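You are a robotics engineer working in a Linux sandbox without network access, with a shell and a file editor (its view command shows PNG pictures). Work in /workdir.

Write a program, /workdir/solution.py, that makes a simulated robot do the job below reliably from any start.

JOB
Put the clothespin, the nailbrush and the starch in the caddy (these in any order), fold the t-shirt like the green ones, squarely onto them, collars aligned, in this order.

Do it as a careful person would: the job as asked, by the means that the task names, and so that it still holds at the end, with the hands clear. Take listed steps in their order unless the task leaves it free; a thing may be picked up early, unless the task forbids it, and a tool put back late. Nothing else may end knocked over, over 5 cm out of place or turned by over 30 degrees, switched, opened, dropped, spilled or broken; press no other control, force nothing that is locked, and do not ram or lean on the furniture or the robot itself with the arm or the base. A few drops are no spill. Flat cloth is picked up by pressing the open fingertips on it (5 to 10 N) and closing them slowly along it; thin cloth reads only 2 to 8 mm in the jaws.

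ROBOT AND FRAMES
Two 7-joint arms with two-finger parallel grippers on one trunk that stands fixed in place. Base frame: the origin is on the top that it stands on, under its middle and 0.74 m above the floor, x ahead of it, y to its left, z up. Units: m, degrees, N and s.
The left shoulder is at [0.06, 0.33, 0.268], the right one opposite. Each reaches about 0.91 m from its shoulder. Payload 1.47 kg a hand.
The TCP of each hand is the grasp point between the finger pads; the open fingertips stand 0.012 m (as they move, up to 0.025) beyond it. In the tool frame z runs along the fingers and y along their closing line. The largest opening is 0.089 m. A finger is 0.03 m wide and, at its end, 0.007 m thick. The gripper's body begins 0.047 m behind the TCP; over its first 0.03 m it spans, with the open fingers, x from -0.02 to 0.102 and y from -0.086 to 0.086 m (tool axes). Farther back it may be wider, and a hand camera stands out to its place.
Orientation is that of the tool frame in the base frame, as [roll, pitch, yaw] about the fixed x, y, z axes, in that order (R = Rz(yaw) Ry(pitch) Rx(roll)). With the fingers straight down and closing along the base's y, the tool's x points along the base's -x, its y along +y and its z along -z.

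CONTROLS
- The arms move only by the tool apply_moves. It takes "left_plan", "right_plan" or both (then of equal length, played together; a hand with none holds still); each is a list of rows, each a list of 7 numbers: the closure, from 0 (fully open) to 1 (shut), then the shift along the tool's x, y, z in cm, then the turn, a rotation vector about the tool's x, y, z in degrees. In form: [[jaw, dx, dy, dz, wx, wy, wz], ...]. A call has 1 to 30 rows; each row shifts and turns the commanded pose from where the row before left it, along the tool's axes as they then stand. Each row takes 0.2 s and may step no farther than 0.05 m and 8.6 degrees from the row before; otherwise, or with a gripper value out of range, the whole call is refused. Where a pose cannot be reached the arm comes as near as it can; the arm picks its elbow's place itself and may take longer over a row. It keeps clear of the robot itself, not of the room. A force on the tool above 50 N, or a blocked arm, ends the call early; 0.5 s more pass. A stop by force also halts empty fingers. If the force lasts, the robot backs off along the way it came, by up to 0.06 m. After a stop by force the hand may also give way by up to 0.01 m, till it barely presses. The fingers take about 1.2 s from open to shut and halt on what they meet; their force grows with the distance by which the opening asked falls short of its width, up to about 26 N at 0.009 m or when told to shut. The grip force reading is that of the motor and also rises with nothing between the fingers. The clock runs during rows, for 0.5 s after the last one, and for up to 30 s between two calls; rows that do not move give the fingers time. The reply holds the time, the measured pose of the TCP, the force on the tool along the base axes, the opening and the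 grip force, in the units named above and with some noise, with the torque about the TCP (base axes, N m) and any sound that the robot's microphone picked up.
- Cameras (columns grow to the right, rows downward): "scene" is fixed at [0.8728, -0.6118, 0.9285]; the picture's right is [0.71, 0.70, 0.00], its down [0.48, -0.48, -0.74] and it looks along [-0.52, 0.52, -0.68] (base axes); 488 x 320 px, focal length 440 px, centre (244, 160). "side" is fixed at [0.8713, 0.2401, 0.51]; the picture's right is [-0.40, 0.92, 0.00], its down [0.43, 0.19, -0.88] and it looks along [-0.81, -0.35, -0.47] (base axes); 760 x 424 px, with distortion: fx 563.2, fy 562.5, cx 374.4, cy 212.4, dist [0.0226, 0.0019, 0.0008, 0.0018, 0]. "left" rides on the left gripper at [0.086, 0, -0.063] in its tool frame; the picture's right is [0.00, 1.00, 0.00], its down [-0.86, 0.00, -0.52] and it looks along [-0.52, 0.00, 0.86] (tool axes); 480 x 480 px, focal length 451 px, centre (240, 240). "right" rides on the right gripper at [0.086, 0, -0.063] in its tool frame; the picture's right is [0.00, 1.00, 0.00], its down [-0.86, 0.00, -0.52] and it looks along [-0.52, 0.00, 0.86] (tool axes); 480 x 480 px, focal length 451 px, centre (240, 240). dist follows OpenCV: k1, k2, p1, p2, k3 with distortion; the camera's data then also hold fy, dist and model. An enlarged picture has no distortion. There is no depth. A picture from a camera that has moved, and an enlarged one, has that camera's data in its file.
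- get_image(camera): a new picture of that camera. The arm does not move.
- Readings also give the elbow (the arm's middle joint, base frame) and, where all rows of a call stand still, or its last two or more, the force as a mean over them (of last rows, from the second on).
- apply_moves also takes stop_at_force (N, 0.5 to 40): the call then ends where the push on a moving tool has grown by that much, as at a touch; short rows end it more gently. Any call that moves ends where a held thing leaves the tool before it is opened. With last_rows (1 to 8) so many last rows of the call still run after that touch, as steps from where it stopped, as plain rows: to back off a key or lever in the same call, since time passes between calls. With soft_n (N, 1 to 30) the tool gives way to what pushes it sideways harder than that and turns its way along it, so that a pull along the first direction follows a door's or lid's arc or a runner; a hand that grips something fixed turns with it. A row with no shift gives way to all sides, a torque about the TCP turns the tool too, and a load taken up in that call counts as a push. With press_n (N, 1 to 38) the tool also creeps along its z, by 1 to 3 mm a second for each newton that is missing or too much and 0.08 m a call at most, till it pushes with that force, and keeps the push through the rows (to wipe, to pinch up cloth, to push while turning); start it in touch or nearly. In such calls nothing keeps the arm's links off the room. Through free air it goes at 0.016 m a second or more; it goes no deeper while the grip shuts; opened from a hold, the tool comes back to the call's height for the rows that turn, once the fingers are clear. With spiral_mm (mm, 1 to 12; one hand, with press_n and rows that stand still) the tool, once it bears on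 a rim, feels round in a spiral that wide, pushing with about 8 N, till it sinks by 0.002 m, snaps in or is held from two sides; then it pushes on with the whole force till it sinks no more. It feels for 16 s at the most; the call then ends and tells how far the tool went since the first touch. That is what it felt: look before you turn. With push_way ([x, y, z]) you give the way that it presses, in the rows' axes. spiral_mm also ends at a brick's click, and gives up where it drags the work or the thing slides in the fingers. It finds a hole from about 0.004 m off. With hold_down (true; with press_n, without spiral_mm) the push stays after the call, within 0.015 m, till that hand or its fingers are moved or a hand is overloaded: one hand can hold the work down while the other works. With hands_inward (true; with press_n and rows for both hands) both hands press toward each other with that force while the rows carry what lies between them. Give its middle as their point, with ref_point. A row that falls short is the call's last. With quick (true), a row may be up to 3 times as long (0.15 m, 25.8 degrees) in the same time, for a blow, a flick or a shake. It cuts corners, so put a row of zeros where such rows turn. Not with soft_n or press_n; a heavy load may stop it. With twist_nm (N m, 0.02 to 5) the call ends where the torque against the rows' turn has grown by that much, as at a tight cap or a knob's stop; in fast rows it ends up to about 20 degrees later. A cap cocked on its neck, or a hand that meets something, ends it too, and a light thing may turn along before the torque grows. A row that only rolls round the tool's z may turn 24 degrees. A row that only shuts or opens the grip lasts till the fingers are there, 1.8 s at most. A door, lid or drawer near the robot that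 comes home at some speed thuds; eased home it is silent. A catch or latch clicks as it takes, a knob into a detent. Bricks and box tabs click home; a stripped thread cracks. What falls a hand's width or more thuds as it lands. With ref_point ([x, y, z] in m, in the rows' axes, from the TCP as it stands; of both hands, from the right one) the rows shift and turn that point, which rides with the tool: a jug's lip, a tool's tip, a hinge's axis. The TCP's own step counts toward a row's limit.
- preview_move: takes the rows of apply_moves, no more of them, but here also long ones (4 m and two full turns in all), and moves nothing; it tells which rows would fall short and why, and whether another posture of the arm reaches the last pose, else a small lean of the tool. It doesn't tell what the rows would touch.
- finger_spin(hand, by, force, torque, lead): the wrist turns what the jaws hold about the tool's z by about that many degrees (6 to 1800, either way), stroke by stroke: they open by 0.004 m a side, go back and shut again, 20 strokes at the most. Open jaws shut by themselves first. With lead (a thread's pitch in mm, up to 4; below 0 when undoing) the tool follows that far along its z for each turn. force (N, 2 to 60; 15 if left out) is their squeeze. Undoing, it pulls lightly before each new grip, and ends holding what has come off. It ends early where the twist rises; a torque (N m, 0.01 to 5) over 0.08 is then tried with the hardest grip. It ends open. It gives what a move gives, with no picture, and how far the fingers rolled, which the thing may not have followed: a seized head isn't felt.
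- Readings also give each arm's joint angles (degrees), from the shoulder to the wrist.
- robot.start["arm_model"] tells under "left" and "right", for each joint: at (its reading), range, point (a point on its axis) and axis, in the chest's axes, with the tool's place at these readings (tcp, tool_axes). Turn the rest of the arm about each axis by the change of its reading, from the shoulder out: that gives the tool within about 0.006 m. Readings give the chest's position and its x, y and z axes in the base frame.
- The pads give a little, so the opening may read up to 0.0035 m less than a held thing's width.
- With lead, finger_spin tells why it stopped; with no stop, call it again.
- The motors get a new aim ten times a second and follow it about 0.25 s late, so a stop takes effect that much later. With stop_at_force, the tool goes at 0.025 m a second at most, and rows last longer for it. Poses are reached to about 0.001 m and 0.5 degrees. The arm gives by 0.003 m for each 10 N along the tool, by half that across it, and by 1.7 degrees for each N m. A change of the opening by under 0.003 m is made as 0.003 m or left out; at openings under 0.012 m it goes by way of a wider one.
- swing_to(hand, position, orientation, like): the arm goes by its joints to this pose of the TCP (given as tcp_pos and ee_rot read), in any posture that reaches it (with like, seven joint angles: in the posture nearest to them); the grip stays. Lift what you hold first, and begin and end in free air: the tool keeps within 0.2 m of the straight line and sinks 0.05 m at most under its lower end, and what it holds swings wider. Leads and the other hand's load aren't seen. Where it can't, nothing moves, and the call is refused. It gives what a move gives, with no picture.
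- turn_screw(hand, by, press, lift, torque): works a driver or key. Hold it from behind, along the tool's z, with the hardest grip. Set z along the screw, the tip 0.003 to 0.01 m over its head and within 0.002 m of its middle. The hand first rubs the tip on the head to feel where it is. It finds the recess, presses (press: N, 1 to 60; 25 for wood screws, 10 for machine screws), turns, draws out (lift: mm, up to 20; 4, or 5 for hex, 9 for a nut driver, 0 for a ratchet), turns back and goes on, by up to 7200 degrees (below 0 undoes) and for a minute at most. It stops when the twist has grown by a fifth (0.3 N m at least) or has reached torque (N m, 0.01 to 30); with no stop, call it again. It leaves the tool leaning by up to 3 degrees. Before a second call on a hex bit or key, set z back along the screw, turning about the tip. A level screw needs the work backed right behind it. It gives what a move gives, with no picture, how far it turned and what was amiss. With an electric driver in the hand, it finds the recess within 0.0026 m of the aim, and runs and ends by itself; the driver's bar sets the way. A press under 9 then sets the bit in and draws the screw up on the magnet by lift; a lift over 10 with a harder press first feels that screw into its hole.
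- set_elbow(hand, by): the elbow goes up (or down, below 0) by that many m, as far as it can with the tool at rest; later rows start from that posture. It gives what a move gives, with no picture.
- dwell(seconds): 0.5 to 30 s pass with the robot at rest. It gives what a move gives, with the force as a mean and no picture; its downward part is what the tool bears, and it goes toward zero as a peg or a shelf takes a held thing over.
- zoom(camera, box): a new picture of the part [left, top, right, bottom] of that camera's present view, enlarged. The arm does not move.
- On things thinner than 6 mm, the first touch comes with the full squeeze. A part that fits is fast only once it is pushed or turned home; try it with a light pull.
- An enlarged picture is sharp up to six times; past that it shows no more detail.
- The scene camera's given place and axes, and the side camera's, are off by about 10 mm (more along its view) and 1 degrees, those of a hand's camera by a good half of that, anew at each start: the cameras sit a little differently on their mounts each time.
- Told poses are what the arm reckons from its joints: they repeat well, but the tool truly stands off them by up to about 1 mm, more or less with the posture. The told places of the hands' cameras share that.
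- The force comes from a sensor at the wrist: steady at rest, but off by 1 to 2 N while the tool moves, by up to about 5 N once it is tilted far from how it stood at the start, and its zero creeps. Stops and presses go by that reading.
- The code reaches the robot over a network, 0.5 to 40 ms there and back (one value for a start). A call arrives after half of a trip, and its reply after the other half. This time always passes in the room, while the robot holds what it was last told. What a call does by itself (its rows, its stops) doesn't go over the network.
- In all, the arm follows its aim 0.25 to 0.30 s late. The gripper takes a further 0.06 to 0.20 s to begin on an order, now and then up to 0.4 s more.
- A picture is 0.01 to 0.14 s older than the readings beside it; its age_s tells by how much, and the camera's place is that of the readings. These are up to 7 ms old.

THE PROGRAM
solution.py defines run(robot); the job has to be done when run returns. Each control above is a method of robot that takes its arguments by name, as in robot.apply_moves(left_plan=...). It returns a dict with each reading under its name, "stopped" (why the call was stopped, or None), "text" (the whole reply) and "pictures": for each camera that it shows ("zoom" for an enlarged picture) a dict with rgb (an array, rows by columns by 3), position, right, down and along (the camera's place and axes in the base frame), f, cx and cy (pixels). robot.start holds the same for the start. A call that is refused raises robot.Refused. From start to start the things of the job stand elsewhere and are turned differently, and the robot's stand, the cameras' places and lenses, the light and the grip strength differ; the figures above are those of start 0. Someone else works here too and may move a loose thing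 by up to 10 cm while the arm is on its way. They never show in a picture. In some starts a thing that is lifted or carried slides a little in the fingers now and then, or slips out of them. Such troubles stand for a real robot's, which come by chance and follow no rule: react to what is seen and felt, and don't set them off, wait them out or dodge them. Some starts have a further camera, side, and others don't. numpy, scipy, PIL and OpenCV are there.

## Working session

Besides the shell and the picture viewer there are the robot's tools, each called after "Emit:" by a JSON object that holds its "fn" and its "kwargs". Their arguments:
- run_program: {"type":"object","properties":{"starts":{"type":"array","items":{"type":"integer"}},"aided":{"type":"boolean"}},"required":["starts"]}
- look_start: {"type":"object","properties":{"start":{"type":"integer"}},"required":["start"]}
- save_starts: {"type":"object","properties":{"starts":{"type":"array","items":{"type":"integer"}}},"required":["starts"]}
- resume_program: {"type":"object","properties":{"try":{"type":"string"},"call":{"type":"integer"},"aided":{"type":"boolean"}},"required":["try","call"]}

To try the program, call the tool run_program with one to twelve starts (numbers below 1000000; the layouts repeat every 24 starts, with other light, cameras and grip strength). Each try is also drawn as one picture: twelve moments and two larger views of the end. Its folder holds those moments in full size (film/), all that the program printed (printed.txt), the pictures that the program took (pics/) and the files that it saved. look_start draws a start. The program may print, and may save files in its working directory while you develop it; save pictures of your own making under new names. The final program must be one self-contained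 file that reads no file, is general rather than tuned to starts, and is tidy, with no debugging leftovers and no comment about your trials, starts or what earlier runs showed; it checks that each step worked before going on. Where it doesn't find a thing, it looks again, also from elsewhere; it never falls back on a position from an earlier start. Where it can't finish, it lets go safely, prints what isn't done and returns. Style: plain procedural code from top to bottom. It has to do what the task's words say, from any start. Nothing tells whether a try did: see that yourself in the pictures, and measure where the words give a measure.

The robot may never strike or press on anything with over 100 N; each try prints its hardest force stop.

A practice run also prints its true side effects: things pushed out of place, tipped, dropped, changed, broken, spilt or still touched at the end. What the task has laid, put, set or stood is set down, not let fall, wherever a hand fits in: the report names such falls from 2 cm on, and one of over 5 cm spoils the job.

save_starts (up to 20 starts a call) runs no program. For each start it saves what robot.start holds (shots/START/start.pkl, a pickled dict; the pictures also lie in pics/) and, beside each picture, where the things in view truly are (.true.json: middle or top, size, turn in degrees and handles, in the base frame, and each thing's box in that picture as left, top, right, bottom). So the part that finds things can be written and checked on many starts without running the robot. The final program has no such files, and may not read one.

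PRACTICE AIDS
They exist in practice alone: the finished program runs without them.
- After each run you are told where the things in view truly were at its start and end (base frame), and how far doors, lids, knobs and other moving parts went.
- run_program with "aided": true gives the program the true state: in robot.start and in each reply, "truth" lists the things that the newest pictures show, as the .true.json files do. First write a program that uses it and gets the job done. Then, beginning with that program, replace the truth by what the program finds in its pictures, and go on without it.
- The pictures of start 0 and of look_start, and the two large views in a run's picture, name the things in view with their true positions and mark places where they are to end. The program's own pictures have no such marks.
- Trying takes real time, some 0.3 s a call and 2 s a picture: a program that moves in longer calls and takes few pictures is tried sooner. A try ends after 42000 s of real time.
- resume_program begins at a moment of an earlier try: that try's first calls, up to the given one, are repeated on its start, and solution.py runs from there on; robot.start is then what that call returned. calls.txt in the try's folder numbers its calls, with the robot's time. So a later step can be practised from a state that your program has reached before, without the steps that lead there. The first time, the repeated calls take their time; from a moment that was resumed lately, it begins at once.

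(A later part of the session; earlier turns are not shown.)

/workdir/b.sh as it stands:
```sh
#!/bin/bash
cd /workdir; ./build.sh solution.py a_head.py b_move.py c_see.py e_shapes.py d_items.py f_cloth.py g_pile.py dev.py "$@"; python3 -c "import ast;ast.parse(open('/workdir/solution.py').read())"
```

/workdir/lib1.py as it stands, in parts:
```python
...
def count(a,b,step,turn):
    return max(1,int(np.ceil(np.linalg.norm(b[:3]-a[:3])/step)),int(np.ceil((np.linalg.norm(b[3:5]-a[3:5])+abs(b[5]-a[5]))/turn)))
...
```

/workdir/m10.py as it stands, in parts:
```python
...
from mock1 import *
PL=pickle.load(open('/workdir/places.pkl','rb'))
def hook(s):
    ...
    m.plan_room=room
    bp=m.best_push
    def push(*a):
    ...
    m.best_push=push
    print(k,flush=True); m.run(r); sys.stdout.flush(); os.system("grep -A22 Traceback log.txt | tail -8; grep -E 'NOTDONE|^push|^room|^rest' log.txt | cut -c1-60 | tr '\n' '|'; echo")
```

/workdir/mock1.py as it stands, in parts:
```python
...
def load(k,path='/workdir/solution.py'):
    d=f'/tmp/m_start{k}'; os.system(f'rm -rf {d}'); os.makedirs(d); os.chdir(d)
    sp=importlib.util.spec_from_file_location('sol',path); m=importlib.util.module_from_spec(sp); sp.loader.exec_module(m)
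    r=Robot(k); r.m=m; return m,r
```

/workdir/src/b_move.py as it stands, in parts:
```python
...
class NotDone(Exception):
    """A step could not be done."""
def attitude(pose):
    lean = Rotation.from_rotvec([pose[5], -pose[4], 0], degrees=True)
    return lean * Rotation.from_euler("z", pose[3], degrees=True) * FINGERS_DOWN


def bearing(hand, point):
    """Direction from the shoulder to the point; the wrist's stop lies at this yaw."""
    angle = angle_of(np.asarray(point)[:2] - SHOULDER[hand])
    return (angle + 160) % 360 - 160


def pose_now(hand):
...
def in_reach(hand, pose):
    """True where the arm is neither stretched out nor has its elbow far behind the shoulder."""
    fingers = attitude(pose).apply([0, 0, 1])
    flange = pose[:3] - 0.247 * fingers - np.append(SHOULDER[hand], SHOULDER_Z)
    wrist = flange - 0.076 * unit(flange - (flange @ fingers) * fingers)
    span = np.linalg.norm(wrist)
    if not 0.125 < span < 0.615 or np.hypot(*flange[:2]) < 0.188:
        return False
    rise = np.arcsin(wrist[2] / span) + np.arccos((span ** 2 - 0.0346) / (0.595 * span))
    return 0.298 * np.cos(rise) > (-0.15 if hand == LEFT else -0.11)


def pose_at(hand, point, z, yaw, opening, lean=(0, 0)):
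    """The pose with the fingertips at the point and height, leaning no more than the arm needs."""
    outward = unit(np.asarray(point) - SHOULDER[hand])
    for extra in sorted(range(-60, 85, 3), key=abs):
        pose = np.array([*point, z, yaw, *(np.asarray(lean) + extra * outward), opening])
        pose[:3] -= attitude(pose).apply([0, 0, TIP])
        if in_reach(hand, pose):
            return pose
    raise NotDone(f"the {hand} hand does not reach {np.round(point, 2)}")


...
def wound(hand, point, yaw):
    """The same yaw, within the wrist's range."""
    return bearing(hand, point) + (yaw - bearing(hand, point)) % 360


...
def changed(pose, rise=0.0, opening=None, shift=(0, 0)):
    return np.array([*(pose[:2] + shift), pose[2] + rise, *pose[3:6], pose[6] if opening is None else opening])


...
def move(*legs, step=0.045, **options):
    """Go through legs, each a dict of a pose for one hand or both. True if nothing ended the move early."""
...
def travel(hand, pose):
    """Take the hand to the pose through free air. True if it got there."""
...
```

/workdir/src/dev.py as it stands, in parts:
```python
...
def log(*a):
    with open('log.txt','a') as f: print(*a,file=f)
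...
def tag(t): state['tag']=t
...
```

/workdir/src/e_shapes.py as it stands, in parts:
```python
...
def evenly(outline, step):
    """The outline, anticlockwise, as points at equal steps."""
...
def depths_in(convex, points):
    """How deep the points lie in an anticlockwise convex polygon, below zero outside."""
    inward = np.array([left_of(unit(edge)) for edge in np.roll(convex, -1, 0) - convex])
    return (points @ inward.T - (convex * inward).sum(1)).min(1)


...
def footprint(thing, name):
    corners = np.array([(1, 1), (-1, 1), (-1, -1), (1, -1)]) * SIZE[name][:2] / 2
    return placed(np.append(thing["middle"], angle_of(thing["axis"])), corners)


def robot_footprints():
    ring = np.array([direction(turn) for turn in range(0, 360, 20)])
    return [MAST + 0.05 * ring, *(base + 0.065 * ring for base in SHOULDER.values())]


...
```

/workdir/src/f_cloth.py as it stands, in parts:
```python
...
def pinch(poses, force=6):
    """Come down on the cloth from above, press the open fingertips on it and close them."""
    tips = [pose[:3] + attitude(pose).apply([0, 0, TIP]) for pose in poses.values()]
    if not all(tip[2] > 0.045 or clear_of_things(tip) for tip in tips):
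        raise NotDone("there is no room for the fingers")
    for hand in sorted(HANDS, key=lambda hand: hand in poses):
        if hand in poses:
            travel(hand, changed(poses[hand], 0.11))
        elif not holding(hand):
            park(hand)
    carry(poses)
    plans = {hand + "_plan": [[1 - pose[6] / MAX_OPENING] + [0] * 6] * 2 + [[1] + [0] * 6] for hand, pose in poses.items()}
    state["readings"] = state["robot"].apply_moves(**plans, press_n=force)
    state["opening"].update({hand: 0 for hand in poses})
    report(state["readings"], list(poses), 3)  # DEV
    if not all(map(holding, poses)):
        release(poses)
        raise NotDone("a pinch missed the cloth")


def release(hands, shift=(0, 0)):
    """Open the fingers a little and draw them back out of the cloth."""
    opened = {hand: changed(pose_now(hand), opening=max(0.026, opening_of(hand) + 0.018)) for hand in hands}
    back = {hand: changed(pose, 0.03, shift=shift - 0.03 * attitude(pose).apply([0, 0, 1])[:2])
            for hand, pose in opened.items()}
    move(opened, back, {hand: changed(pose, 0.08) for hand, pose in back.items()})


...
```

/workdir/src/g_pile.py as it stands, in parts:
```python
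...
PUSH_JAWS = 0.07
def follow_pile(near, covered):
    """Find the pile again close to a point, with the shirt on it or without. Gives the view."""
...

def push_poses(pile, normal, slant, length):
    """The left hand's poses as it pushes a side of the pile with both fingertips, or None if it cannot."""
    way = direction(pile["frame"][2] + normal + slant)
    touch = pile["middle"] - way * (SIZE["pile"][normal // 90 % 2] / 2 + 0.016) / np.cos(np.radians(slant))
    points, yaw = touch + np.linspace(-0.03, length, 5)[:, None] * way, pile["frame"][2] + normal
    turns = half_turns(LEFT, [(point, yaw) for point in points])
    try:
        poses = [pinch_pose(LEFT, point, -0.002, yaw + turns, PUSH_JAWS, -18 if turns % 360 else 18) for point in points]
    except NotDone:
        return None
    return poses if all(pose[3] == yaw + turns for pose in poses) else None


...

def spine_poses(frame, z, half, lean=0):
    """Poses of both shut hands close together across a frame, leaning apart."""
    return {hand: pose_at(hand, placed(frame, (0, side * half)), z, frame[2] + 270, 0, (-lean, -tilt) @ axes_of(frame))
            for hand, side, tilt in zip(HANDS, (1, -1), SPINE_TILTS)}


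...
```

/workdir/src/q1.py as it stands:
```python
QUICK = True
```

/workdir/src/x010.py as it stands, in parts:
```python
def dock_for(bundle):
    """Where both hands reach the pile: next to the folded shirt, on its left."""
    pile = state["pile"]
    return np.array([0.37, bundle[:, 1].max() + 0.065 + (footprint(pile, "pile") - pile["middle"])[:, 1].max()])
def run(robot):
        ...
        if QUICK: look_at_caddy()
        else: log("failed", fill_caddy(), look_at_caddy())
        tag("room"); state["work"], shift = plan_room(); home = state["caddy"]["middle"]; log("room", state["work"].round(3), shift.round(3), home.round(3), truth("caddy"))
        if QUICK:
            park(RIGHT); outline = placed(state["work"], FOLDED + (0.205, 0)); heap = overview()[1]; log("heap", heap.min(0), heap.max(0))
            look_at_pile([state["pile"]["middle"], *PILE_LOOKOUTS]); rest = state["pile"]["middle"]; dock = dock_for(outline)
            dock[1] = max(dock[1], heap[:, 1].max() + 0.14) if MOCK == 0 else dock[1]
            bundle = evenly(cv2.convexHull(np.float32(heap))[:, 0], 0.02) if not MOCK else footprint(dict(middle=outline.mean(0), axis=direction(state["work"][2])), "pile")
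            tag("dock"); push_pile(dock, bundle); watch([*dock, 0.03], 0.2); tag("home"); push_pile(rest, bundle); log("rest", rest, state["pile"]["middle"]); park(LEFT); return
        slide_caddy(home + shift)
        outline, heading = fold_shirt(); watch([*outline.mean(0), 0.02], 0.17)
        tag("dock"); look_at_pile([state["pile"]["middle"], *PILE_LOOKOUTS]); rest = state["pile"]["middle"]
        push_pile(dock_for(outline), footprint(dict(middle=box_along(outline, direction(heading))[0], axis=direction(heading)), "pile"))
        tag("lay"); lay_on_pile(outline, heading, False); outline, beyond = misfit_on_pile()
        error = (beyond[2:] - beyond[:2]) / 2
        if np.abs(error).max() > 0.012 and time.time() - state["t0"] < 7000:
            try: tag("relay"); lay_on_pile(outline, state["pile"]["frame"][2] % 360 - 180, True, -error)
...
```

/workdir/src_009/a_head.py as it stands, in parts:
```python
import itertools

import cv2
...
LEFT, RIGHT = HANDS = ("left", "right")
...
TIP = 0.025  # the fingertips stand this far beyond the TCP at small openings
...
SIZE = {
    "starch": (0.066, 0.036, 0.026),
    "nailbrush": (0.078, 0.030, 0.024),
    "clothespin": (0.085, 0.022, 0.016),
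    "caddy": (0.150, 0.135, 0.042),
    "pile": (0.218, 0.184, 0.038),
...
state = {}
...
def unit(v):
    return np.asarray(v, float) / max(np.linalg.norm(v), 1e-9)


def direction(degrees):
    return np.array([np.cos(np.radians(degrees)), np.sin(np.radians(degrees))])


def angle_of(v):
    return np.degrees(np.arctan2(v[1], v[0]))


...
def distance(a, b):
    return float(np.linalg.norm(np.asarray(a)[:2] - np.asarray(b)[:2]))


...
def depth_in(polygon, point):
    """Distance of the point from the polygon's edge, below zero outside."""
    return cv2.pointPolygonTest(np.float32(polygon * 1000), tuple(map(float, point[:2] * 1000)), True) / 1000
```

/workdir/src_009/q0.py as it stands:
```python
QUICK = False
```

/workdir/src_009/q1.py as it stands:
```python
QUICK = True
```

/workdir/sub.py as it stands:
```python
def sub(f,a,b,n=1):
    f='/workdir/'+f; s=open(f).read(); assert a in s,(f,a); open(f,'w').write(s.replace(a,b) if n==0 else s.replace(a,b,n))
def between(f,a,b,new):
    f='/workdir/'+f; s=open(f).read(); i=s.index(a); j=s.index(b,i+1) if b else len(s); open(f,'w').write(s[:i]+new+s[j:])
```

```bash
cd /workdir && grep -E "^pile|NOTD" /tmp/m_start1/log.txt | cut -c1-150; python3 - <<'E'
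from sub import *
import re
sub('src/b_move.py','''def bearing(hand, point):''','''def fingers_of(pose):
    """The direction in which the fingers point."""
    lean = np.radians(np.hypot(*pose[4:6]))
    return np.append(np.sin(lean) * unit(pose[4:6]), -np.cos(lean))


def bearing(hand, point):''')
sub('src/b_move.py','fingers = attitude(pose).apply([0, 0, 1])','fingers = fingers_of(pose)')
sub('src/b_move.py','attitude(pose).apply([0, 0, TIP])','TIP * fingers_of(pose)',0)
sub('src/f_cloth.py','attitude(pose).apply([0, 0, TIP])','TIP * fingers_of(pose)',0)
sub('src/f_cloth.py','attitude(pose).apply([0, 0, 1])[:2]','fingers_of(pose)[:2]',0)
sub('src/b_move.py','def pose_at(hand, point, z, yaw, opening, lean=(0, 0)):','def pose_at(hand, point, z, yaw, opening, lean=(0, 0), leeway=84):')
sub('src/b_move.py','sorted(range(-60, 85, 3), key=abs)','sorted(range(-min(leeway, 60), leeway + 1, 3), key=abs)')
sub('src/a_head.py','import itertools\n','import heapq\nimport itertools\n')
between('src/g_pile.py','def push_poses(','def spine_poses(','''def push_pose(middle, facing, depth, slant, flip, tilt):
    """The left hand's pose with both fingertips against a side of the pile, or None where it has no such pose."""
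    point = middle - direction(facing + slant) * (depth / 2 + 0.016) / np.cos(np.radians(slant))
    yaw, lean = wound(LEFT, point, facing + flip), tilt * direction(facing)
    try:
        pose = pose_at(LEFT, point, -0.002, yaw, PUSH_JAWS, lean, leeway=9)
    except NotDone:
        return None
    rise = np.abs(direction(yaw - angle_of(pose[4:6]))) @ (0.015, 0.042) * np.sin(np.radians(np.hypot(*pose[4:6])))
    return changed(pose, rise) if 15 < yaw - bearing(LEFT, point) < 345 else None


def next_push(target, obstacles, tilt):
    """The first of a few straight pushes that take the pile to the target: the hand's poses and the pile's shift."""
    pile = state["pile"]
    rim = evenly(footprint(pile, "pile"), 0.015) - pile["middle"]

    def crowding(middle):
        return max(0.06 - depth_in(state["table"], middle),
                   *(depths_in(obstacle, rim + middle).max() + 0.02 for obstacle in obstacles))

    allowed, order = max(0.0, crowding(pile["middle"])) + 0.002, itertools.count()
    queue, seen = [(0.0, 0, 0.0, pile["middle"], None)], set()
    while queue and len(seen) < 200:
        _, _, cost, middle, first = heapq.heappop(queue)
        if first and distance(middle, target) < 0.018:
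            return first
        if tuple(middle // 0.035) in seen:
            continue
        seen.add(tuple(middle // 0.035))
        for side, slant, flip in itertools.product(range(4), (0, -7, 7, -15, 15), (0, 180)):
            facing, poses = pile["frame"][2] + 90 * side, []
            for length in np.arange(-0.03, 0.42, 0.015):
                shift = length * direction(facing + slant)
                poses.append(push_pose(middle + shift, facing, SIZE["pile"][side % 2], slant, flip, tilt))
                if poses[-1] is None or length > 0.01 and crowding(middle + shift) > allowed:
                    break
                if length > 0.01:
                    spent = cost + 0.05 + 0.0006 * abs(slant) + 0.1 * length + 0.00002 * flip
                    heapq.heappush(queue, (spent + distance(middle + shift, target), next(order), spent, middle + shift,
                                           first or (poses[:], shift)))
    raise NotDone("there is no way to push the pile")


def push_pile(target, bundle=None):
    """Slide the pile over the table to the target, past the folded shirt or else with the shirt on it."""
    covered = bundle is None
    for _ in range(7):
        if distance(state["pile"]["middle"], target) < 0.027:
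            return
        t0 = time.time()  # DEV
        poses, shift = next_push(target, robot_footprints() + ([] if covered else [bundle]), 18 if covered else 0)
        log("push", shift.round(3), round((angle_of(shift) - state["pile"]["frame"][2]) % 360), round(time.time() - t0, 1))  # DEV
        if travel(LEFT, changed(poses[0], 0.13)):
            move({LEFT: changed(poses[0], 0.05)})
            if move({LEFT: poses[0]}, stop_at_force=6):
                move(*({LEFT: pose} for pose in poses[1:]))
            back = changed(pose_now(LEFT), 0.004, shift=-0.02 * unit(shift))
            move({LEFT: back}, {LEFT: changed(back, 0.14)})
        follow_pile(state["pile"]["middle"] + shift, covered)
    raise NotDone("the pile does not slide to its place")


''')
sub('src/x010.py','[0.37, bundle[:, 1].max() + 0.065','[0.385, bundle[:, 1].max() + 0.07')
sub('m10.py','m.best_push','m.next_push',0)
sub('m10.py',"'NOTDONE|^push|^room|^rest'","'NOTDONE|^push|^rest'")
E
./b.sh q0.py x010.py && time python3 m10.py 0 2 3 4 5 6 7 9 10 11 12 14 15 16 17 20 21 22 23 2>&1 | cut -c1-330
```

```text
pile [2.20000e-01 4.75000e-01 3.54946e+02] [0.329 0.465] 0.001 None
pile [2.20000e-01 4.74000e-01 3.54907e+02] [0.329 0.464] 0.001 None
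pile now [0.362 0.293] 354.9 aim [0.362 0.293] None
NOTDONE the left hand does not reach [0.28 0.23]
pile now [0.33 0.46] 355.1 aim [0.33 0.46] None
0
  WARN side1 arms base grip (np.float64(0.03), ([0.31, 0.34, 0.14], [0.09, 0.18, 0.14]))
  WARN home elbow left (array([-0.16,  0.26,  0.45]), array([0.28, 0.36, 0.28]))
push [ 0.217 -0.059] 165 0.2|push [-0.   -0.06] 90 0.1|push [-0.134  0.017] 353 1.0|push [-0.013  0.104] 277 0.6|push [-0.075  0.   ] 0 0.2|
2
push [ 0.245 -0.174] 165 0.3|push [-0.068 -0.134] 83 0.2|push [0.025 0.269] 285 0.4|push [-0.204  0.048] 7 0.2|
3
  WARN lay arms grip cam (np.float64(0.015), ([0.25, 0.25, 0.28], [0.3, 0.11, 0.28]))
  WARN relay arms grip cam (np.float64(0.011), ([0.24, 0.25, 0.28], [0.29, 0.11, 0.28]))
  WARN relay D right (np.float64(0.636), array([0.47, 0.17, 0.19]))
push [ 0.036 -0.066] 97 0.6|push [0.042 0.016] 180 0.2|push [-0.027  0.07 ] 270 1.0|push [-0.056 -0.022] 0 0.1|
4
  WARN home elbow left (array([-0.16,  0.31,  0.47]), array([0.29, 0.31, 0.28]))
push [ 0.226 -0.118] 165 0.3|push [-0.03  -0.085] 83 0.2|push [-0.12   0.062] 345 0.5|push [-0.006  0.135] 285 0.3|push [-0.075  0.007] 7 0.2|
5
  WARN lay arms grip cam (np.float64(0.03), ([0.29, 0.28, 0.28], [0.32, 0.13, 0.28]))
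  WARN relay D right (np.float64(0.632), array([0.49, 0.25, 0.2 ]))
  WARN relay arms grip cam (np.float64(0.03), ([0.23, 0.34, 0.28], [0.27, 0.19, 0.28]))
push [ 0.161 -0.253] 105 1.1|push [-0.16   0.254] 285 0.2|
6
push [ 0.091 -0.395] 105 2.7|push [0.044 0.01 ] 195 1.6|push [0.001 0.03 ] 270 0.1|push [-0.08   0.351] 285 0.6|push [-0.06   0.002] 0 0.2|
7
push [ 0.018 -0.209] 97 0.2|push [-0.018  0.209] 277 0.2|
9
push [ 0.072 -0.076] 165 0.6|push [-0.073  0.076] 345 0.2|
10
push [ 0.052 -0.234] 83 0.2|push [-0.052  0.234] 263 0.2|
11
  WARN dock elbow left (array([-0.17,  0.31,  0.46]), array([0.22, 0.43, 0.28]))
push [-0.054 -0.219] 105 0.3|push [ 0.118 -0.065] 180 0.1|push [0.056 0.233] 285 0.4|push [-0.125  0.05 ] 7 0.2|
12
push [ 0.023 -0.102] 105 2.7|push [ 0.043 -0.19 ] 105 2.9|push [0.044 0.143] 255 2.1|push [ 0.027 -0.117] 105 0.2|push [-0.063  0.278] 285 0.4|push [-0.075 -0.006] 7 0.2|
14
push [ 0.235 -0.132] 165 0.3|push [-0.054 -0.14 ] 83 0.2|push [-0.003  0.255] 285 0.4|push [-0.178  0.023] 7 0.2|
15
push [-0.045 -0.22 ] 75 0.2|push [0.045 0.22 ] 255 0.2|
16
push [ 0.092 -0.206] 83 0.2|push [-0.091  0.206] 263 0.1|
17
  WARN room elbow right (array([-0.14, -0.34,  0.49]), array([ 0.29, -0.27,  0.24]))
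  WARN relay arms fore wrist (np.float64(0.028), ([0.3, 0.47, 0.28], [0.23, 0.33, 0.28]))
push [ 0.156 -0.14 ] 165 0.8|push [-0.009 -0.044] 105 0.2|push [-0.213  0.189] 345 1.2|push [ 0.059 -0.012] 195 0.1|
20
  WARN dock elbow left (array([-0.15,  0.35,  0.48]), array([0.26, 0.36, 0.24]))
push [-0.053 -0.28 ] 105 1.0|push [ 0.038 -0.024] 173 0.2|push [0.056 0.295] 285 0.8|push [-0.043  0.015] 7 0.2|
21
push [ 0.048 -0.142] 97 0.2|push [-0.048  0.142] 277 0.2|
22
  WARN lay arms grip cam (np.float64(0.028), ([0.25, 0.33, 0.28], [0.3, 0.19, 0.28]))
  WARN relay arms grip cam (np.float64(0.026), ([0.24, 0.33, 0.28], [0.29, 0.19, 0.28]))
push [ 0.118 -0.209] 97 0.2|push [-0.117  0.209] 277 0.2|
23
push [ 0.07  -0.245] 105 0.9|push [0.045 0.006] 187 0.1|push [-0.07   0.245] 285 1.0|push [-0.045 -0.006] 7 0.2|
real	1m31.443s
user	1m29.213s
sys	0m2.567s
```

```bash
cd /workdir && python3 - <<'E'
from sub import *
import pickle
sub('src/g_pile.py','''                    spent = cost + 0.05 + 0.0006 * abs(slant) + 0.1 * length + 0.00002 * flip
                    heapq.heappush(queue, (spent + distance(middle + shift, target), next(order), spent, middle + shift,
                                           first or (poses[:], shift)))
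''','''                    spent, left = cost + 1 + 0.005 * abs(slant) + length, distance(middle + shift, target)
                    heapq.heappush(queue, (spent + (left > 0.018) + 2 * left, next(order), spent, middle + shift,
                                           first or (poses[:], shift)))
''')
sub('src/g_pile.py','if first and distance(middle, target) < 0.018:','if first and distance(middle, target) <= 0.018:')
sub('src/g_pile.py','len(seen) < 200','len(seen) < 300')
P=pickle.load(open('places.pkl','rb')); 
import numpy as np
f=P[1]['pf']; d=np.array([np.cos(np.radians(f[2])),np.sin(np.radians(f[2]))]); P[1]['pf']=np.r_[f[:2]+0.218*d,f[2]-180]; pickle.dump(P,open('places.pkl','wb'))
E
./b.sh q0.py x010.py && time python3 m10.py 0 1 2 3 4 6 11 12 14 17 20 23 2>&1 | cut -c1-330 | grep -v WARN
```

```text
0
push [ 0.188 -0.051] 165 0.2|push [ 0.009 -0.074] 97 0.1|push [0.    0.075] 270 1.6|push [-0.188  0.051] 345 0.2|
1
push [ 0.03  -0.003] 180 2.0|push [ 0.028 -0.163] 105 0.2|push [0.012 0.134] 270 0.5|push [-0.073  0.016] 353 0.2|
2
push [ 0.184 -0.13 ] 165 0.3|push [-0.015 -0.164] 105 0.2|push [0.052 0.141] 270 1.8|push [-0.22   0.156] 345 0.2|
3
push [ 0.027 -0.07 ] 90 0.3|push [0.056 0.022] 180 0.1|push [-0.022  0.056] 270 0.4|push [-0.056 -0.022] 0 0.1|
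4
push [ 0.186 -0.097] 165 0.3|push [-0.01  -0.104] 97 0.2|push [0.02  0.088] 270 1.4|push [-0.2    0.104] 345 0.2|
6
push [ 0.045 -0.002] 180 3.9|push [ 0.08  -0.351] 105 0.2|push [-0.077  0.336] 285 0.4|push [-0.045  0.002] 0 0.2|
11
push [-0.046 -0.189] 105 0.9|push [ 0.109 -0.079] 173 0.1|push [0.072 0.131] 270 1.1|push [-0.141  0.135] 345 0.2|
12
push [ 0.09  -0.003] 180 1.8|push [ 0.056 -0.249] 105 0.2|push [-0.05   0.219] 285 0.4|push [-0.086  0.026] 345 0.2|
14
push [ 0.183 -0.103] 165 0.7|push [ 0.003 -0.165] 105 0.2|push [0.033 0.131] 270 2.1|push [-0.222  0.126] 345 0.2|
17
push [ 0.156 -0.14 ] 165 0.3|push [-0.021 -0.04 ] 90 0.2|push [0.014 0.027] 270 2.0|push [-0.157  0.14 ] 345 0.2|
20
push [-0.047 -0.251] 105 0.3|push [ 0.038 -0.024] 173 0.2|push [0.048 0.25 ] 285 0.6|push [-0.041  0.02 ] 0 0.2|
23
push [ 0.066 -0.231] 105 1.6|push [0.029 0.008] 195 0.1|push [-0.062  0.216] 285 0.4|push [-0.03 -0.  ] 0 0.2|
real	1m4.043s
user	1m2.383s
sys	0m1.956s
```

```bash
cd /workdir && python3 - <<'E'
from sub import *
sub('src/x010.py','tag("home"); push_pile(rest, bundle); log("rest"','tag("home"); push_pile(rest); log("rest"')
E
./b.sh q1.py x010.py && python3 m10.py 0 3 9 2>&1 | cut -c1-330
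```

```text
0
push [ 0.188 -0.051] 165 0.4|push [ 0.009 -0.074] 97 0.1|push [0.    0.075] 270 1.6|push [-0.188  0.051] 345 0.2|rest [0.17703623 0.51057598] [0.18618175 0.51107854]|
3
push [ 0.027 -0.07 ] 90 0.4|push [0.042 0.016] 180 0.1|push [-0.022  0.056] 270 0.4|push [-0.042 -0.016] 0 0.1|rest [0.30204988 0.2749696 ] [0.30772721 0.26093012]|
9
push [ 0.072 -0.076] 165 0.1|push [-0.082  0.065] 353 0.1|rest [0.29991266 0.33684047] [0.29039866 0.32587286]|
```

Emit:
{"fn": "run_program", "kwargs": {"starts": [0,1,2,4,6,8,11,13,16,17,18,20], "aided": true}}

```text
start 0: the program ran to its end; ended at 90 s after 60 calls; force stops 0; side effects: none; picture: runs/010_start0/film.png
truly, at the start (base frame, m): clothespin middle [0.404, 0.022, 0.008], turned 105.0 degrees; line caddy top [0.185, -0.185, 0.004], turned 90.0 degrees; nailbrush middle [0.392, -0.254, 0.012], turned -92.0 degrees; starch middle [0.319, -0.129, 0.013], turned -165.0 degrees; yellow t-shirt middle [0.254, 0.124, 0.024], its own corners (two of the hem, then the upper outer ends) [[0.257, 0.093, 0.001], [0.272, 0.113, 0.001], [0.239, 0.176, 0.001], [0.332, 0.096, 0.007]], the middle of its top edge [0.194, 0.133, 0.01], 23% lying open; caddy middle [0.185, -0.185, 0.021], turned 90.0 degrees
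truly, at the end (base frame, m): clothespin middle [0.404, 0.022, 0.008], turned 105.0 degrees; line caddy top [0.185, -0.185, 0.004], turned 90.0 degrees; nailbrush middle [0.392, -0.254, 0.012], turned -92.0 degrees; starch middle [0.319, -0.129, 0.013], turned -165.0 degrees; yellow t-shirt middle [0.254, 0.124, 0.024], its own corners (two of the hem, then the upper outer ends) [[0.257, 0.093, 0.001], [0.272, 0.113, 0.001], [0.239, 0.176, 0.001], [0.332, 0.096, 0.007]], the middle of its top edge [0.194, 0.133, 0.01], 23% lying open; folded green t-shirt middle [0.183, 0.512, 0.031], turned 101.0 degrees; folded green t-shirt middle [0.175, 0.51, 0.01], turned 100.0 degrees; caddy middle [0.185, -0.185, 0.021], turned 90.0 degrees

start 1: the program ran to its end; ended at 91 s after 69 calls; force stops 0; side effects: none; picture: runs/010_start1/film.png
truly, at the start (base frame, m): clothespin middle [0.399, -0.199, 0.008], turned -176.0 degrees; line caddy top [0.185, -0.185, 0.004], turned 90.0 degrees; nailbrush middle [0.442, -0.08, 0.012], turned 102.0 degrees; starch middle [0.312, -0.312, 0.013], turned -137.0 degrees; yellow t-shirt middle [0.202, 0.162, 0.024], its own corners (two of the hem, then the upper outer ends) [[0.219, 0.136, 0.001], [0.223, 0.161, 0.001], [0.164, 0.201, 0.001], [0.283, 0.174, 0.007]], the middle of its top edge [0.145, 0.142, 0.01], 23% lying open; caddy middle [0.185, -0.185, 0.021], turned 90.0 degrees
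truly, at the end (base frame, m): clothespin middle [0.399, -0.199, 0.008], turned -176.0 degrees; line caddy top [0.185, -0.185, 0.004], turned 90.0 degrees; nailbrush middle [0.442, -0.08, 0.012], turned 102.0 degrees; starch middle [0.312, -0.312, 0.013], turned -137.0 degrees; yellow t-shirt middle [0.202, 0.162, 0.024], its own corners (two of the hem, then the upper outer ends) [[0.219, 0.136, 0.001], [0.223, 0.161, 0.001], [0.164, 0.201, 0.001], [0.283, 0.174, 0.007]], the middle of its top edge [0.145, 0.142, 0.01], 23% lying open; folded green t-shirt middle [0.338, 0.439, 0.031], turned 88.0 degrees; folded green t-shirt middle [0.332, 0.447, 0.01], turned 87.0 degrees; caddy middle [0.185, -0.185, 0.021], turned 90.0 degrees

start 2: the program ran to its end; ended at 86 s after 61 calls; force stops 0; side effects: none; picture: runs/010_start2/film.png
truly, at the start (base frame, m): clothespin middle [0.465, -0.269, 0.008], turned 5.0 degrees; line caddy top [0.235, -0.135, 0.004], turned 90.0 degrees; nailbrush middle [0.478, -0.022, 0.012], turned 92.0 degrees; starch middle [0.392, -0.141, 0.013], turned 116.0 degrees; yellow t-shirt middle [0.313, 0.217, 0.024], its own corners (two of the hem, then the upper outer ends) [[0.332, 0.193, 0.001], [0.334, 0.218, 0.001], [0.273, 0.254, 0.001], [0.394, 0.235, 0.007]], the middle of its top edge [0.258, 0.194, 0.01], 24% lying open; caddy middle [0.235, -0.135, 0.021], turned 90.0 degrees
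truly, at the end (base frame, m): clothespin middle [0.465, -0.269, 0.008], turned 5.0 degrees; line caddy top [0.235, -0.135, 0.004], turned 90.0 degrees; nailbrush middle [0.478, -0.022, 0.012], turned 92.0 degrees; starch middle [0.392, -0.141, 0.013], turned 116.0 degrees; yellow t-shirt middle [0.313, 0.218, 0.024], its own corners (two of the hem, then the upper outer ends) [[0.332, 0.193, 0.001], [0.334, 0.218, 0.001], [0.273, 0.254, 0.001], [0.394, 0.235, 0.007]], the middle of its top edge [0.258, 0.193, 0.01], 24% lying open; folded green t-shirt middle [0.217, 0.618, 0.031], turned 96.0 degrees; folded green t-shirt middle [0.226, 0.616, 0.01], turned 93.0 degrees; caddy middle [0.235, -0.135, 0.021], turned 90.0 degrees

start 4: the program ran to its end; ended at 65 s after 46 calls; force stops 0; side effects: none; picture: runs/010_start4/film.png
truly, at the start (base frame, m): clothespin middle [0.4, -0.13, 0.008], turned -121.0 degrees; line caddy top [0.235, -0.135, 0.004], turned 90.0 degrees; nailbrush middle [0.44, -0.25, 0.012], turned -106.0 degrees; starch middle [0.39, -0.031, 0.013], turned -115.0 degrees; yellow t-shirt middle [0.259, 0.208, 0.024], its own corners (two of the hem, then the upper outer ends) [[0.276, 0.183, 0.001], [0.279, 0.208, 0.001], [0.22, 0.246, 0.001], [0.34, 0.221, 0.007]], the middle of its top edge [0.202, 0.186, 0.01], 24% lying open; caddy middle [0.235, -0.135, 0.021], turned 90.0 degrees
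truly, at the end (base frame, m): clothespin middle [0.4, -0.13, 0.008], turned -121.0 degrees; line caddy top [0.235, -0.135, 0.004], turned 90.0 degrees; nailbrush middle [0.44, -0.25, 0.012], turned -106.0 degrees; starch middle [0.39, -0.031, 0.013], turned -115.0 degrees; yellow t-shirt middle [0.259, 0.208, 0.024], its own corners (two of the hem, then the upper outer ends) [[0.276, 0.183, 0.001], [0.279, 0.208, 0.001], [0.22, 0.246, 0.001], [0.34, 0.221, 0.007]], the middle of its top edge [0.202, 0.186, 0.01], 24% lying open; folded green t-shirt middle [0.202, 0.513, 0.031], turned 87.0 degrees; folded green t-shirt middle [0.199, 0.522, 0.01], turned 86.0 degrees; caddy middle [0.235, -0.135, 0.021], turned 90.0 degrees

start 6: the program ran to its end; ended at 87 s after 60 calls; force stops 0; side effects: none; picture: runs/010_start6/film.png
truly, at the start (base frame, m): clothespin middle [0.387, -0.182, 0.008], turned 94.0 degrees; line caddy top [0.235, -0.135, 0.004], turned 90.0 degrees; nailbrush middle [0.391, -0.005, 0.012], turned -176.0 degrees; starch middle [0.449, -0.141, 0.013], turned 99.0 degrees; yellow t-shirt middle [0.341, 0.253, 0.024], its own corners (two of the hem, then the upper outer ends) [[0.353, 0.224, 0.001], [0.361, 0.248, 0.001], [0.31, 0.298, 0.001], [0.424, 0.25, 0.007]], the middle of its top edge [0.281, 0.243, 0.01], 23% lying open; caddy middle [0.235, -0.135, 0.021], turned 90.0 degrees
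truly, at the end (base frame, m): clothespin middle [0.387, -0.182, 0.008], turned 94.0 degrees; line caddy top [0.235, -0.135, 0.004], turned 90.0 degrees; nailbrush middle [0.391, -0.005, 0.012], turned -176.0 degrees; starch middle [0.449, -0.141, 0.013], turned 99.0 degrees; yellow t-shirt middle [0.341, 0.253, 0.024], its own corners (two of the hem, then the upper outer ends) [[0.353, 0.224, 0.001], [0.361, 0.248, 0.001], [0.31, 0.298, 0.001], [0.424, 0.25, 0.007]], the middle of its top edge [0.281, 0.243, 0.01], 23% lying open; folded green t-shirt middle [0.239, 0.613, 0.031], turned 98.0 degrees; folded green t-shirt middle [0.233, 0.606, 0.01], turned 98.0 degrees; caddy middle [0.235, -0.135, 0.021], turned 90.0 degrees

start 8: the program ran to its end; ended at 56 s after 47 calls; force stops 0; side effects: none; picture: runs/010_start8/film.png
truly, at the start (base frame, m): clothespin middle [0.405, 0.009, 0.008], turned -89.0 degrees; line caddy top [0.235, -0.135, 0.004], turned 90.0 degrees; nailbrush middle [0.285, 0.038, 0.012], turned 10.0 degrees; starch middle [0.365, -0.175, 0.013], turned -92.0 degrees; yellow t-shirt middle [0.264, 0.195, 0.024], its own corners (two of the hem, then the upper outer ends) [[0.277, 0.168, 0.001], [0.284, 0.192, 0.001], [0.231, 0.238, 0.001], [0.346, 0.196, 0.007]], the middle of its top edge [0.205, 0.182, 0.01], 23% lying open; caddy middle [0.235, -0.135, 0.021], turned 90.0 degrees
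truly, at the end (base frame, m): clothespin middle [0.405, 0.009, 0.008], turned -89.0 degrees; line caddy top [0.235, -0.135, 0.004], turned 90.0 degrees; nailbrush middle [0.285, 0.038, 0.012], turned 10.0 degrees; starch middle [0.365, -0.175, 0.013], turned -92.0 degrees; yellow t-shirt middle [0.264, 0.195, 0.024], its own corners (two of the hem, then the upper outer ends) [[0.277, 0.168, 0.001], [0.284, 0.192, 0.001], [0.231, 0.238, 0.001], [0.346, 0.196, 0.007]], the middle of its top edge [0.205, 0.182, 0.01], 23% lying open; folded green t-shirt middle [0.304, 0.616, 0.031], turned 113.0 degrees; folded green t-shirt middle [0.304, 0.618, 0.01], turned 112.0 degrees; caddy middle [0.235, -0.135, 0.021], turned 90.0 degrees

start 11: the program ran to its end; ended at 85 s after 61 calls; force stops 0; side effects: none; picture: runs/010_start11/film.png
truly, at the start (base frame, m): clothespin middle [0.498, -0.208, 0.008], turned 140.0 degrees; line caddy top [0.337, -0.231, 0.004], turned 13.0 degrees; nailbrush middle [0.335, -0.007, 0.012], turned -102.0 degrees; starch middle [0.472, -0.049, 0.013], turned -101.0 degrees; yellow t-shirt middle [0.292, 0.266, 0.024], its own corners (two of the hem, then the upper outer ends) [[0.298, 0.236, 0.001], [0.311, 0.258, 0.001], [0.271, 0.316, 0.001], [0.372, 0.246, 0.007]], the middle of its top edge [0.232, 0.269, 0.01], 24% lying open; caddy middle [0.337, -0.231, 0.021], turned 13.0 degrees
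truly, at the end (base frame, m): clothespin middle [0.498, -0.208, 0.008], turned 140.0 degrees; line caddy top [0.337, -0.231, 0.004], turned 13.0 degrees; nailbrush middle [0.335, -0.007, 0.012], turned -102.0 degrees; starch middle [0.472, -0.049, 0.013], turned -101.0 degrees; yellow t-shirt middle [0.292, 0.266, 0.024], its own corners (two of the hem, then the upper outer ends) [[0.298, 0.236, 0.001], [0.311, 0.258, 0.001], [0.271, 0.316, 0.001], [0.372, 0.246, 0.007]], the middle of its top edge [0.232, 0.269, 0.01], 24% lying open; folded green t-shirt middle [0.333, 0.609, 0.031], turned 63.0 degrees; folded green t-shirt middle [0.331, 0.613, 0.01], turned 62.0 degrees; caddy middle [0.337, -0.231, 0.021], turned 13.0 degrees

start 13: the program ran to its end; ended at 58 s after 46 calls; force stops 0; side effects: none; picture: runs/010_start13/film.png
truly, at the start (base frame, m): clothespin middle [0.432, -0.167, 0.008], turned 69.0 degrees; line caddy top [0.235, -0.135, 0.004], turned 90.0 degrees; nailbrush middle [0.368, -0.114, 0.012], turned 81.0 degrees; starch middle [0.485, 0.067, 0.013], turned 160.0 degrees; yellow t-shirt middle [0.247, 0.237, 0.024], its own corners (two of the hem, then the upper outer ends) [[0.244, 0.207, 0.001], [0.263, 0.224, 0.001], [0.242, 0.291, 0.001], [0.318, 0.195, 0.007]], the middle of its top edge [0.19, 0.257, 0.01], 23% lying open; caddy middle [0.235, -0.135, 0.021], turned 90.0 degrees
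truly, at the end (base frame, m): clothespin middle [0.432, -0.167, 0.008], turned 69.0 degrees; line caddy top [0.235, -0.135, 0.004], turned 90.0 degrees; nailbrush middle [0.368, -0.114, 0.012], turned 81.0 degrees; starch middle [0.485, 0.067, 0.013], turned 160.0 degrees; yellow t-shirt middle [0.247, 0.237, 0.024], its own corners (two of the hem, then the upper outer ends) [[0.244, 0.207, 0.001], [0.263, 0.224, 0.001], [0.242, 0.291, 0.001], [0.318, 0.195, 0.007]], the middle of its top edge [0.19, 0.257, 0.01], 23% lying open; folded green t-shirt middle [0.307, 0.602, 0.031], turned 110.0 degrees; folded green t-shirt middle [0.306, 0.606, 0.01], turned 108.0 degrees; caddy middle [0.235, -0.135, 0.021], turned 90.0 degrees

start 16: the program ran to its end; ended at 61 s after 45 calls; force stops 0; side effects: none; picture: runs/010_start16/film.png
truly, at the start (base frame, m): clothespin middle [0.255, -0.332, 0.008], turned -47.0 degrees; line caddy top [0.185, -0.185, 0.004], turned 90.0 degrees; nailbrush middle [0.321, -0.07, 0.012], turned -39.0 degrees; starch middle [0.351, -0.18, 0.013], turned 78.0 degrees; yellow t-shirt middle [0.19, 0.16, 0.024], its own corners (two of the hem, then the upper outer ends) [[0.199, 0.131, 0.001], [0.21, 0.154, 0.001], [0.164, 0.208, 0.001], [0.272, 0.148, 0.007]], the middle of its top edge [0.13, 0.157, 0.01], 24% lying open; caddy middle [0.185, -0.185, 0.021], turned 90.0 degrees
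truly, at the end (base frame, m): clothespin middle [0.255, -0.332, 0.008], turned -47.0 degrees; line caddy top [0.185, -0.185, 0.004], turned 90.0 degrees; nailbrush middle [0.321, -0.07, 0.012], turned -39.0 degrees; starch middle [0.351, -0.18, 0.013], turned 78.0 degrees; yellow t-shirt middle [0.19, 0.16, 0.024], its own corners (two of the hem, then the upper outer ends) [[0.199, 0.131, 0.001], [0.21, 0.154, 0.001], [0.164, 0.208, 0.001], [0.272, 0.148, 0.007]], the middle of its top edge [0.13, 0.157, 0.01], 24% lying open; folded green t-shirt middle [0.298, 0.59, 0.031], turned 120.0 degrees; folded green t-shirt middle [0.297, 0.598, 0.01], turned 118.0 degrees; caddy middle [0.185, -0.185, 0.021], turned 90.0 degrees

start 17: the program ran to its end; ended at 62 s after 47 calls; force stops 0; side effects: none; picture: runs/010_start17/film.png
truly, at the start (base frame, m): clothespin middle [0.479, -0.255, 0.008], turned 22.0 degrees; line caddy top [0.294, -0.116, 0.004], turned -150.0 degrees; nailbrush middle [0.424, -0.15, 0.012], turned 96.0 degrees; starch middle [0.485, -0.034, 0.013], turned -36.0 degrees; yellow t-shirt middle [0.306, 0.257, 0.024], its own corners (two of the hem, then the upper outer ends) [[0.307, 0.226, 0.001], [0.323, 0.245, 0.001], [0.293, 0.31, 0.001], [0.381, 0.224, 0.007]], the middle of its top edge [0.246, 0.269, 0.01], 24% lying open; caddy middle [0.294, -0.116, 0.021], turned -150.0 degrees
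truly, at the end (base frame, m): clothespin middle [0.479, -0.255, 0.008], turned 22.0 degrees; line caddy top [0.294, -0.116, 0.004], turned -150.0 degrees; nailbrush middle [0.424, -0.15, 0.012], turned 96.0 degrees; starch middle [0.485, -0.034, 0.013], turned -36.0 degrees; yellow t-shirt middle [0.306, 0.257, 0.024], its own corners (two of the hem, then the upper outer ends) [[0.307, 0.226, 0.001], [0.323, 0.245, 0.001], [0.293, 0.31, 0.001], [0.381, 0.224, 0.007]], the middle of its top edge [0.246, 0.269, 0.01], 24% lying open; folded green t-shirt middle [0.239, 0.528, 0.031], turned 75.0 degrees; folded green t-shirt middle [0.247, 0.531, 0.01], turned 71.0 degrees; caddy middle [0.294, -0.116, 0.021], turned -150.0 degrees

start 18: the program ran to its end; ended at 140 s after 104 calls; force stops 0; side effects: none; picture: runs/010_start18/film.png
truly, at the start (base frame, m): clothespin middle [0.357, -0.03, 0.008], turned -8.0 degrees; line caddy top [0.268, -0.185, 0.004], turned -162.0 degrees; nailbrush middle [0.429, -0.244, 0.012], turned 13.0 degrees; starch middle [0.467, 0.08, 0.013], turned -60.0 degrees; yellow t-shirt middle [0.332, 0.271, 0.024], its own corners (two of the hem, then the upper outer ends) [[0.349, 0.246, 0.001], [0.352, 0.271, 0.001], [0.292, 0.308, 0.001], [0.413, 0.286, 0.007]], the middle of its top edge [0.275, 0.248, 0.01], 23% lying open; caddy middle [0.268, -0.185, 0.021], turned -162.0 degrees; folded green t-shirt middle [0.288, 0.494, 0.031], turned 72.0 degrees; folded green t-shirt middle [0.293, 0.5, 0.01], turned 69.0 degrees
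truly, at the end (base frame, m): clothespin middle [0.357, -0.03, 0.008], turned -8.0 degrees; line caddy top [0.268, -0.185, 0.004], turned -162.0 degrees; nailbrush middle [0.429, -0.244, 0.012], turned 13.0 degrees; starch middle [0.467, 0.08, 0.013], turned -60.0 degrees; yellow t-shirt middle [0.358, 0.263, 0.016], its own corners (two of the hem, then the upper outer ends) [[0.368, 0.253, 0.001], [0.369, 0.279, 0.001], [0.307, 0.334, 0.001], [0.429, 0.291, 0.004]], the middle of its top edge [0.282, 0.243, 0.018], 27% lying open; folded green t-shirt middle [0.31, 0.504, 0.031], turned 77.0 degrees; caddy middle [0.268, -0.185, 0.021], turned -162.0 degrees; folded green t-shirt middle [0.311, 0.508, 0.01], turned 75.0 degrees

start 20: the program ran to its end; ended at 86 s after 59 calls; force stops 0; side effects: none; picture: runs/010_start20/film.png
truly, at the start (base frame, m): clothespin middle [0.528, -0.174, 0.008], turned 64.0 degrees; line caddy top [0.285, -0.185, 0.004], turned 90.0 degrees; nailbrush middle [0.475, -0.047, 0.012], turned 86.0 degrees; starch middle [0.421, -0.247, 0.013], turned 115.0 degrees; yellow t-shirt middle [0.396, 0.157, 0.024], its own corners (two of the hem, then the upper outer ends) [[0.397, 0.126, 0.001], [0.413, 0.145, 0.001], [0.384, 0.21, 0.001], [0.471, 0.124, 0.007]], the middle of its top edge [0.337, 0.17, 0.01], 23% lying open; caddy middle [0.285, -0.185, 0.021], turned 90.0 degrees
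truly, at the end (base frame, m): clothespin middle [0.528, -0.174, 0.008], turned 64.0 degrees; line caddy top [0.285, -0.185, 0.004], turned 90.0 degrees; nailbrush middle [0.475, -0.047, 0.012], turned 86.0 degrees; starch middle [0.421, -0.247, 0.013], turned 115.0 degrees; yellow t-shirt middle [0.397, 0.163, 0.022], its own corners (two of the hem, then the upper outer ends) [[0.396, 0.127, 0.001], [0.413, 0.146, 0.001], [0.385, 0.211, 0.001], [0.472, 0.124, 0.007]], the middle of its top edge [0.337, 0.175, 0.01], 24% lying open; folded green t-shirt middle [0.393, 0.583, 0.031], turned 74.0 degrees; folded green t-shirt middle [0.39, 0.59, 0.01], turned 71.0 degrees; caddy middle [0.285, -0.185, 0.021], turned 90.0 degrees
```

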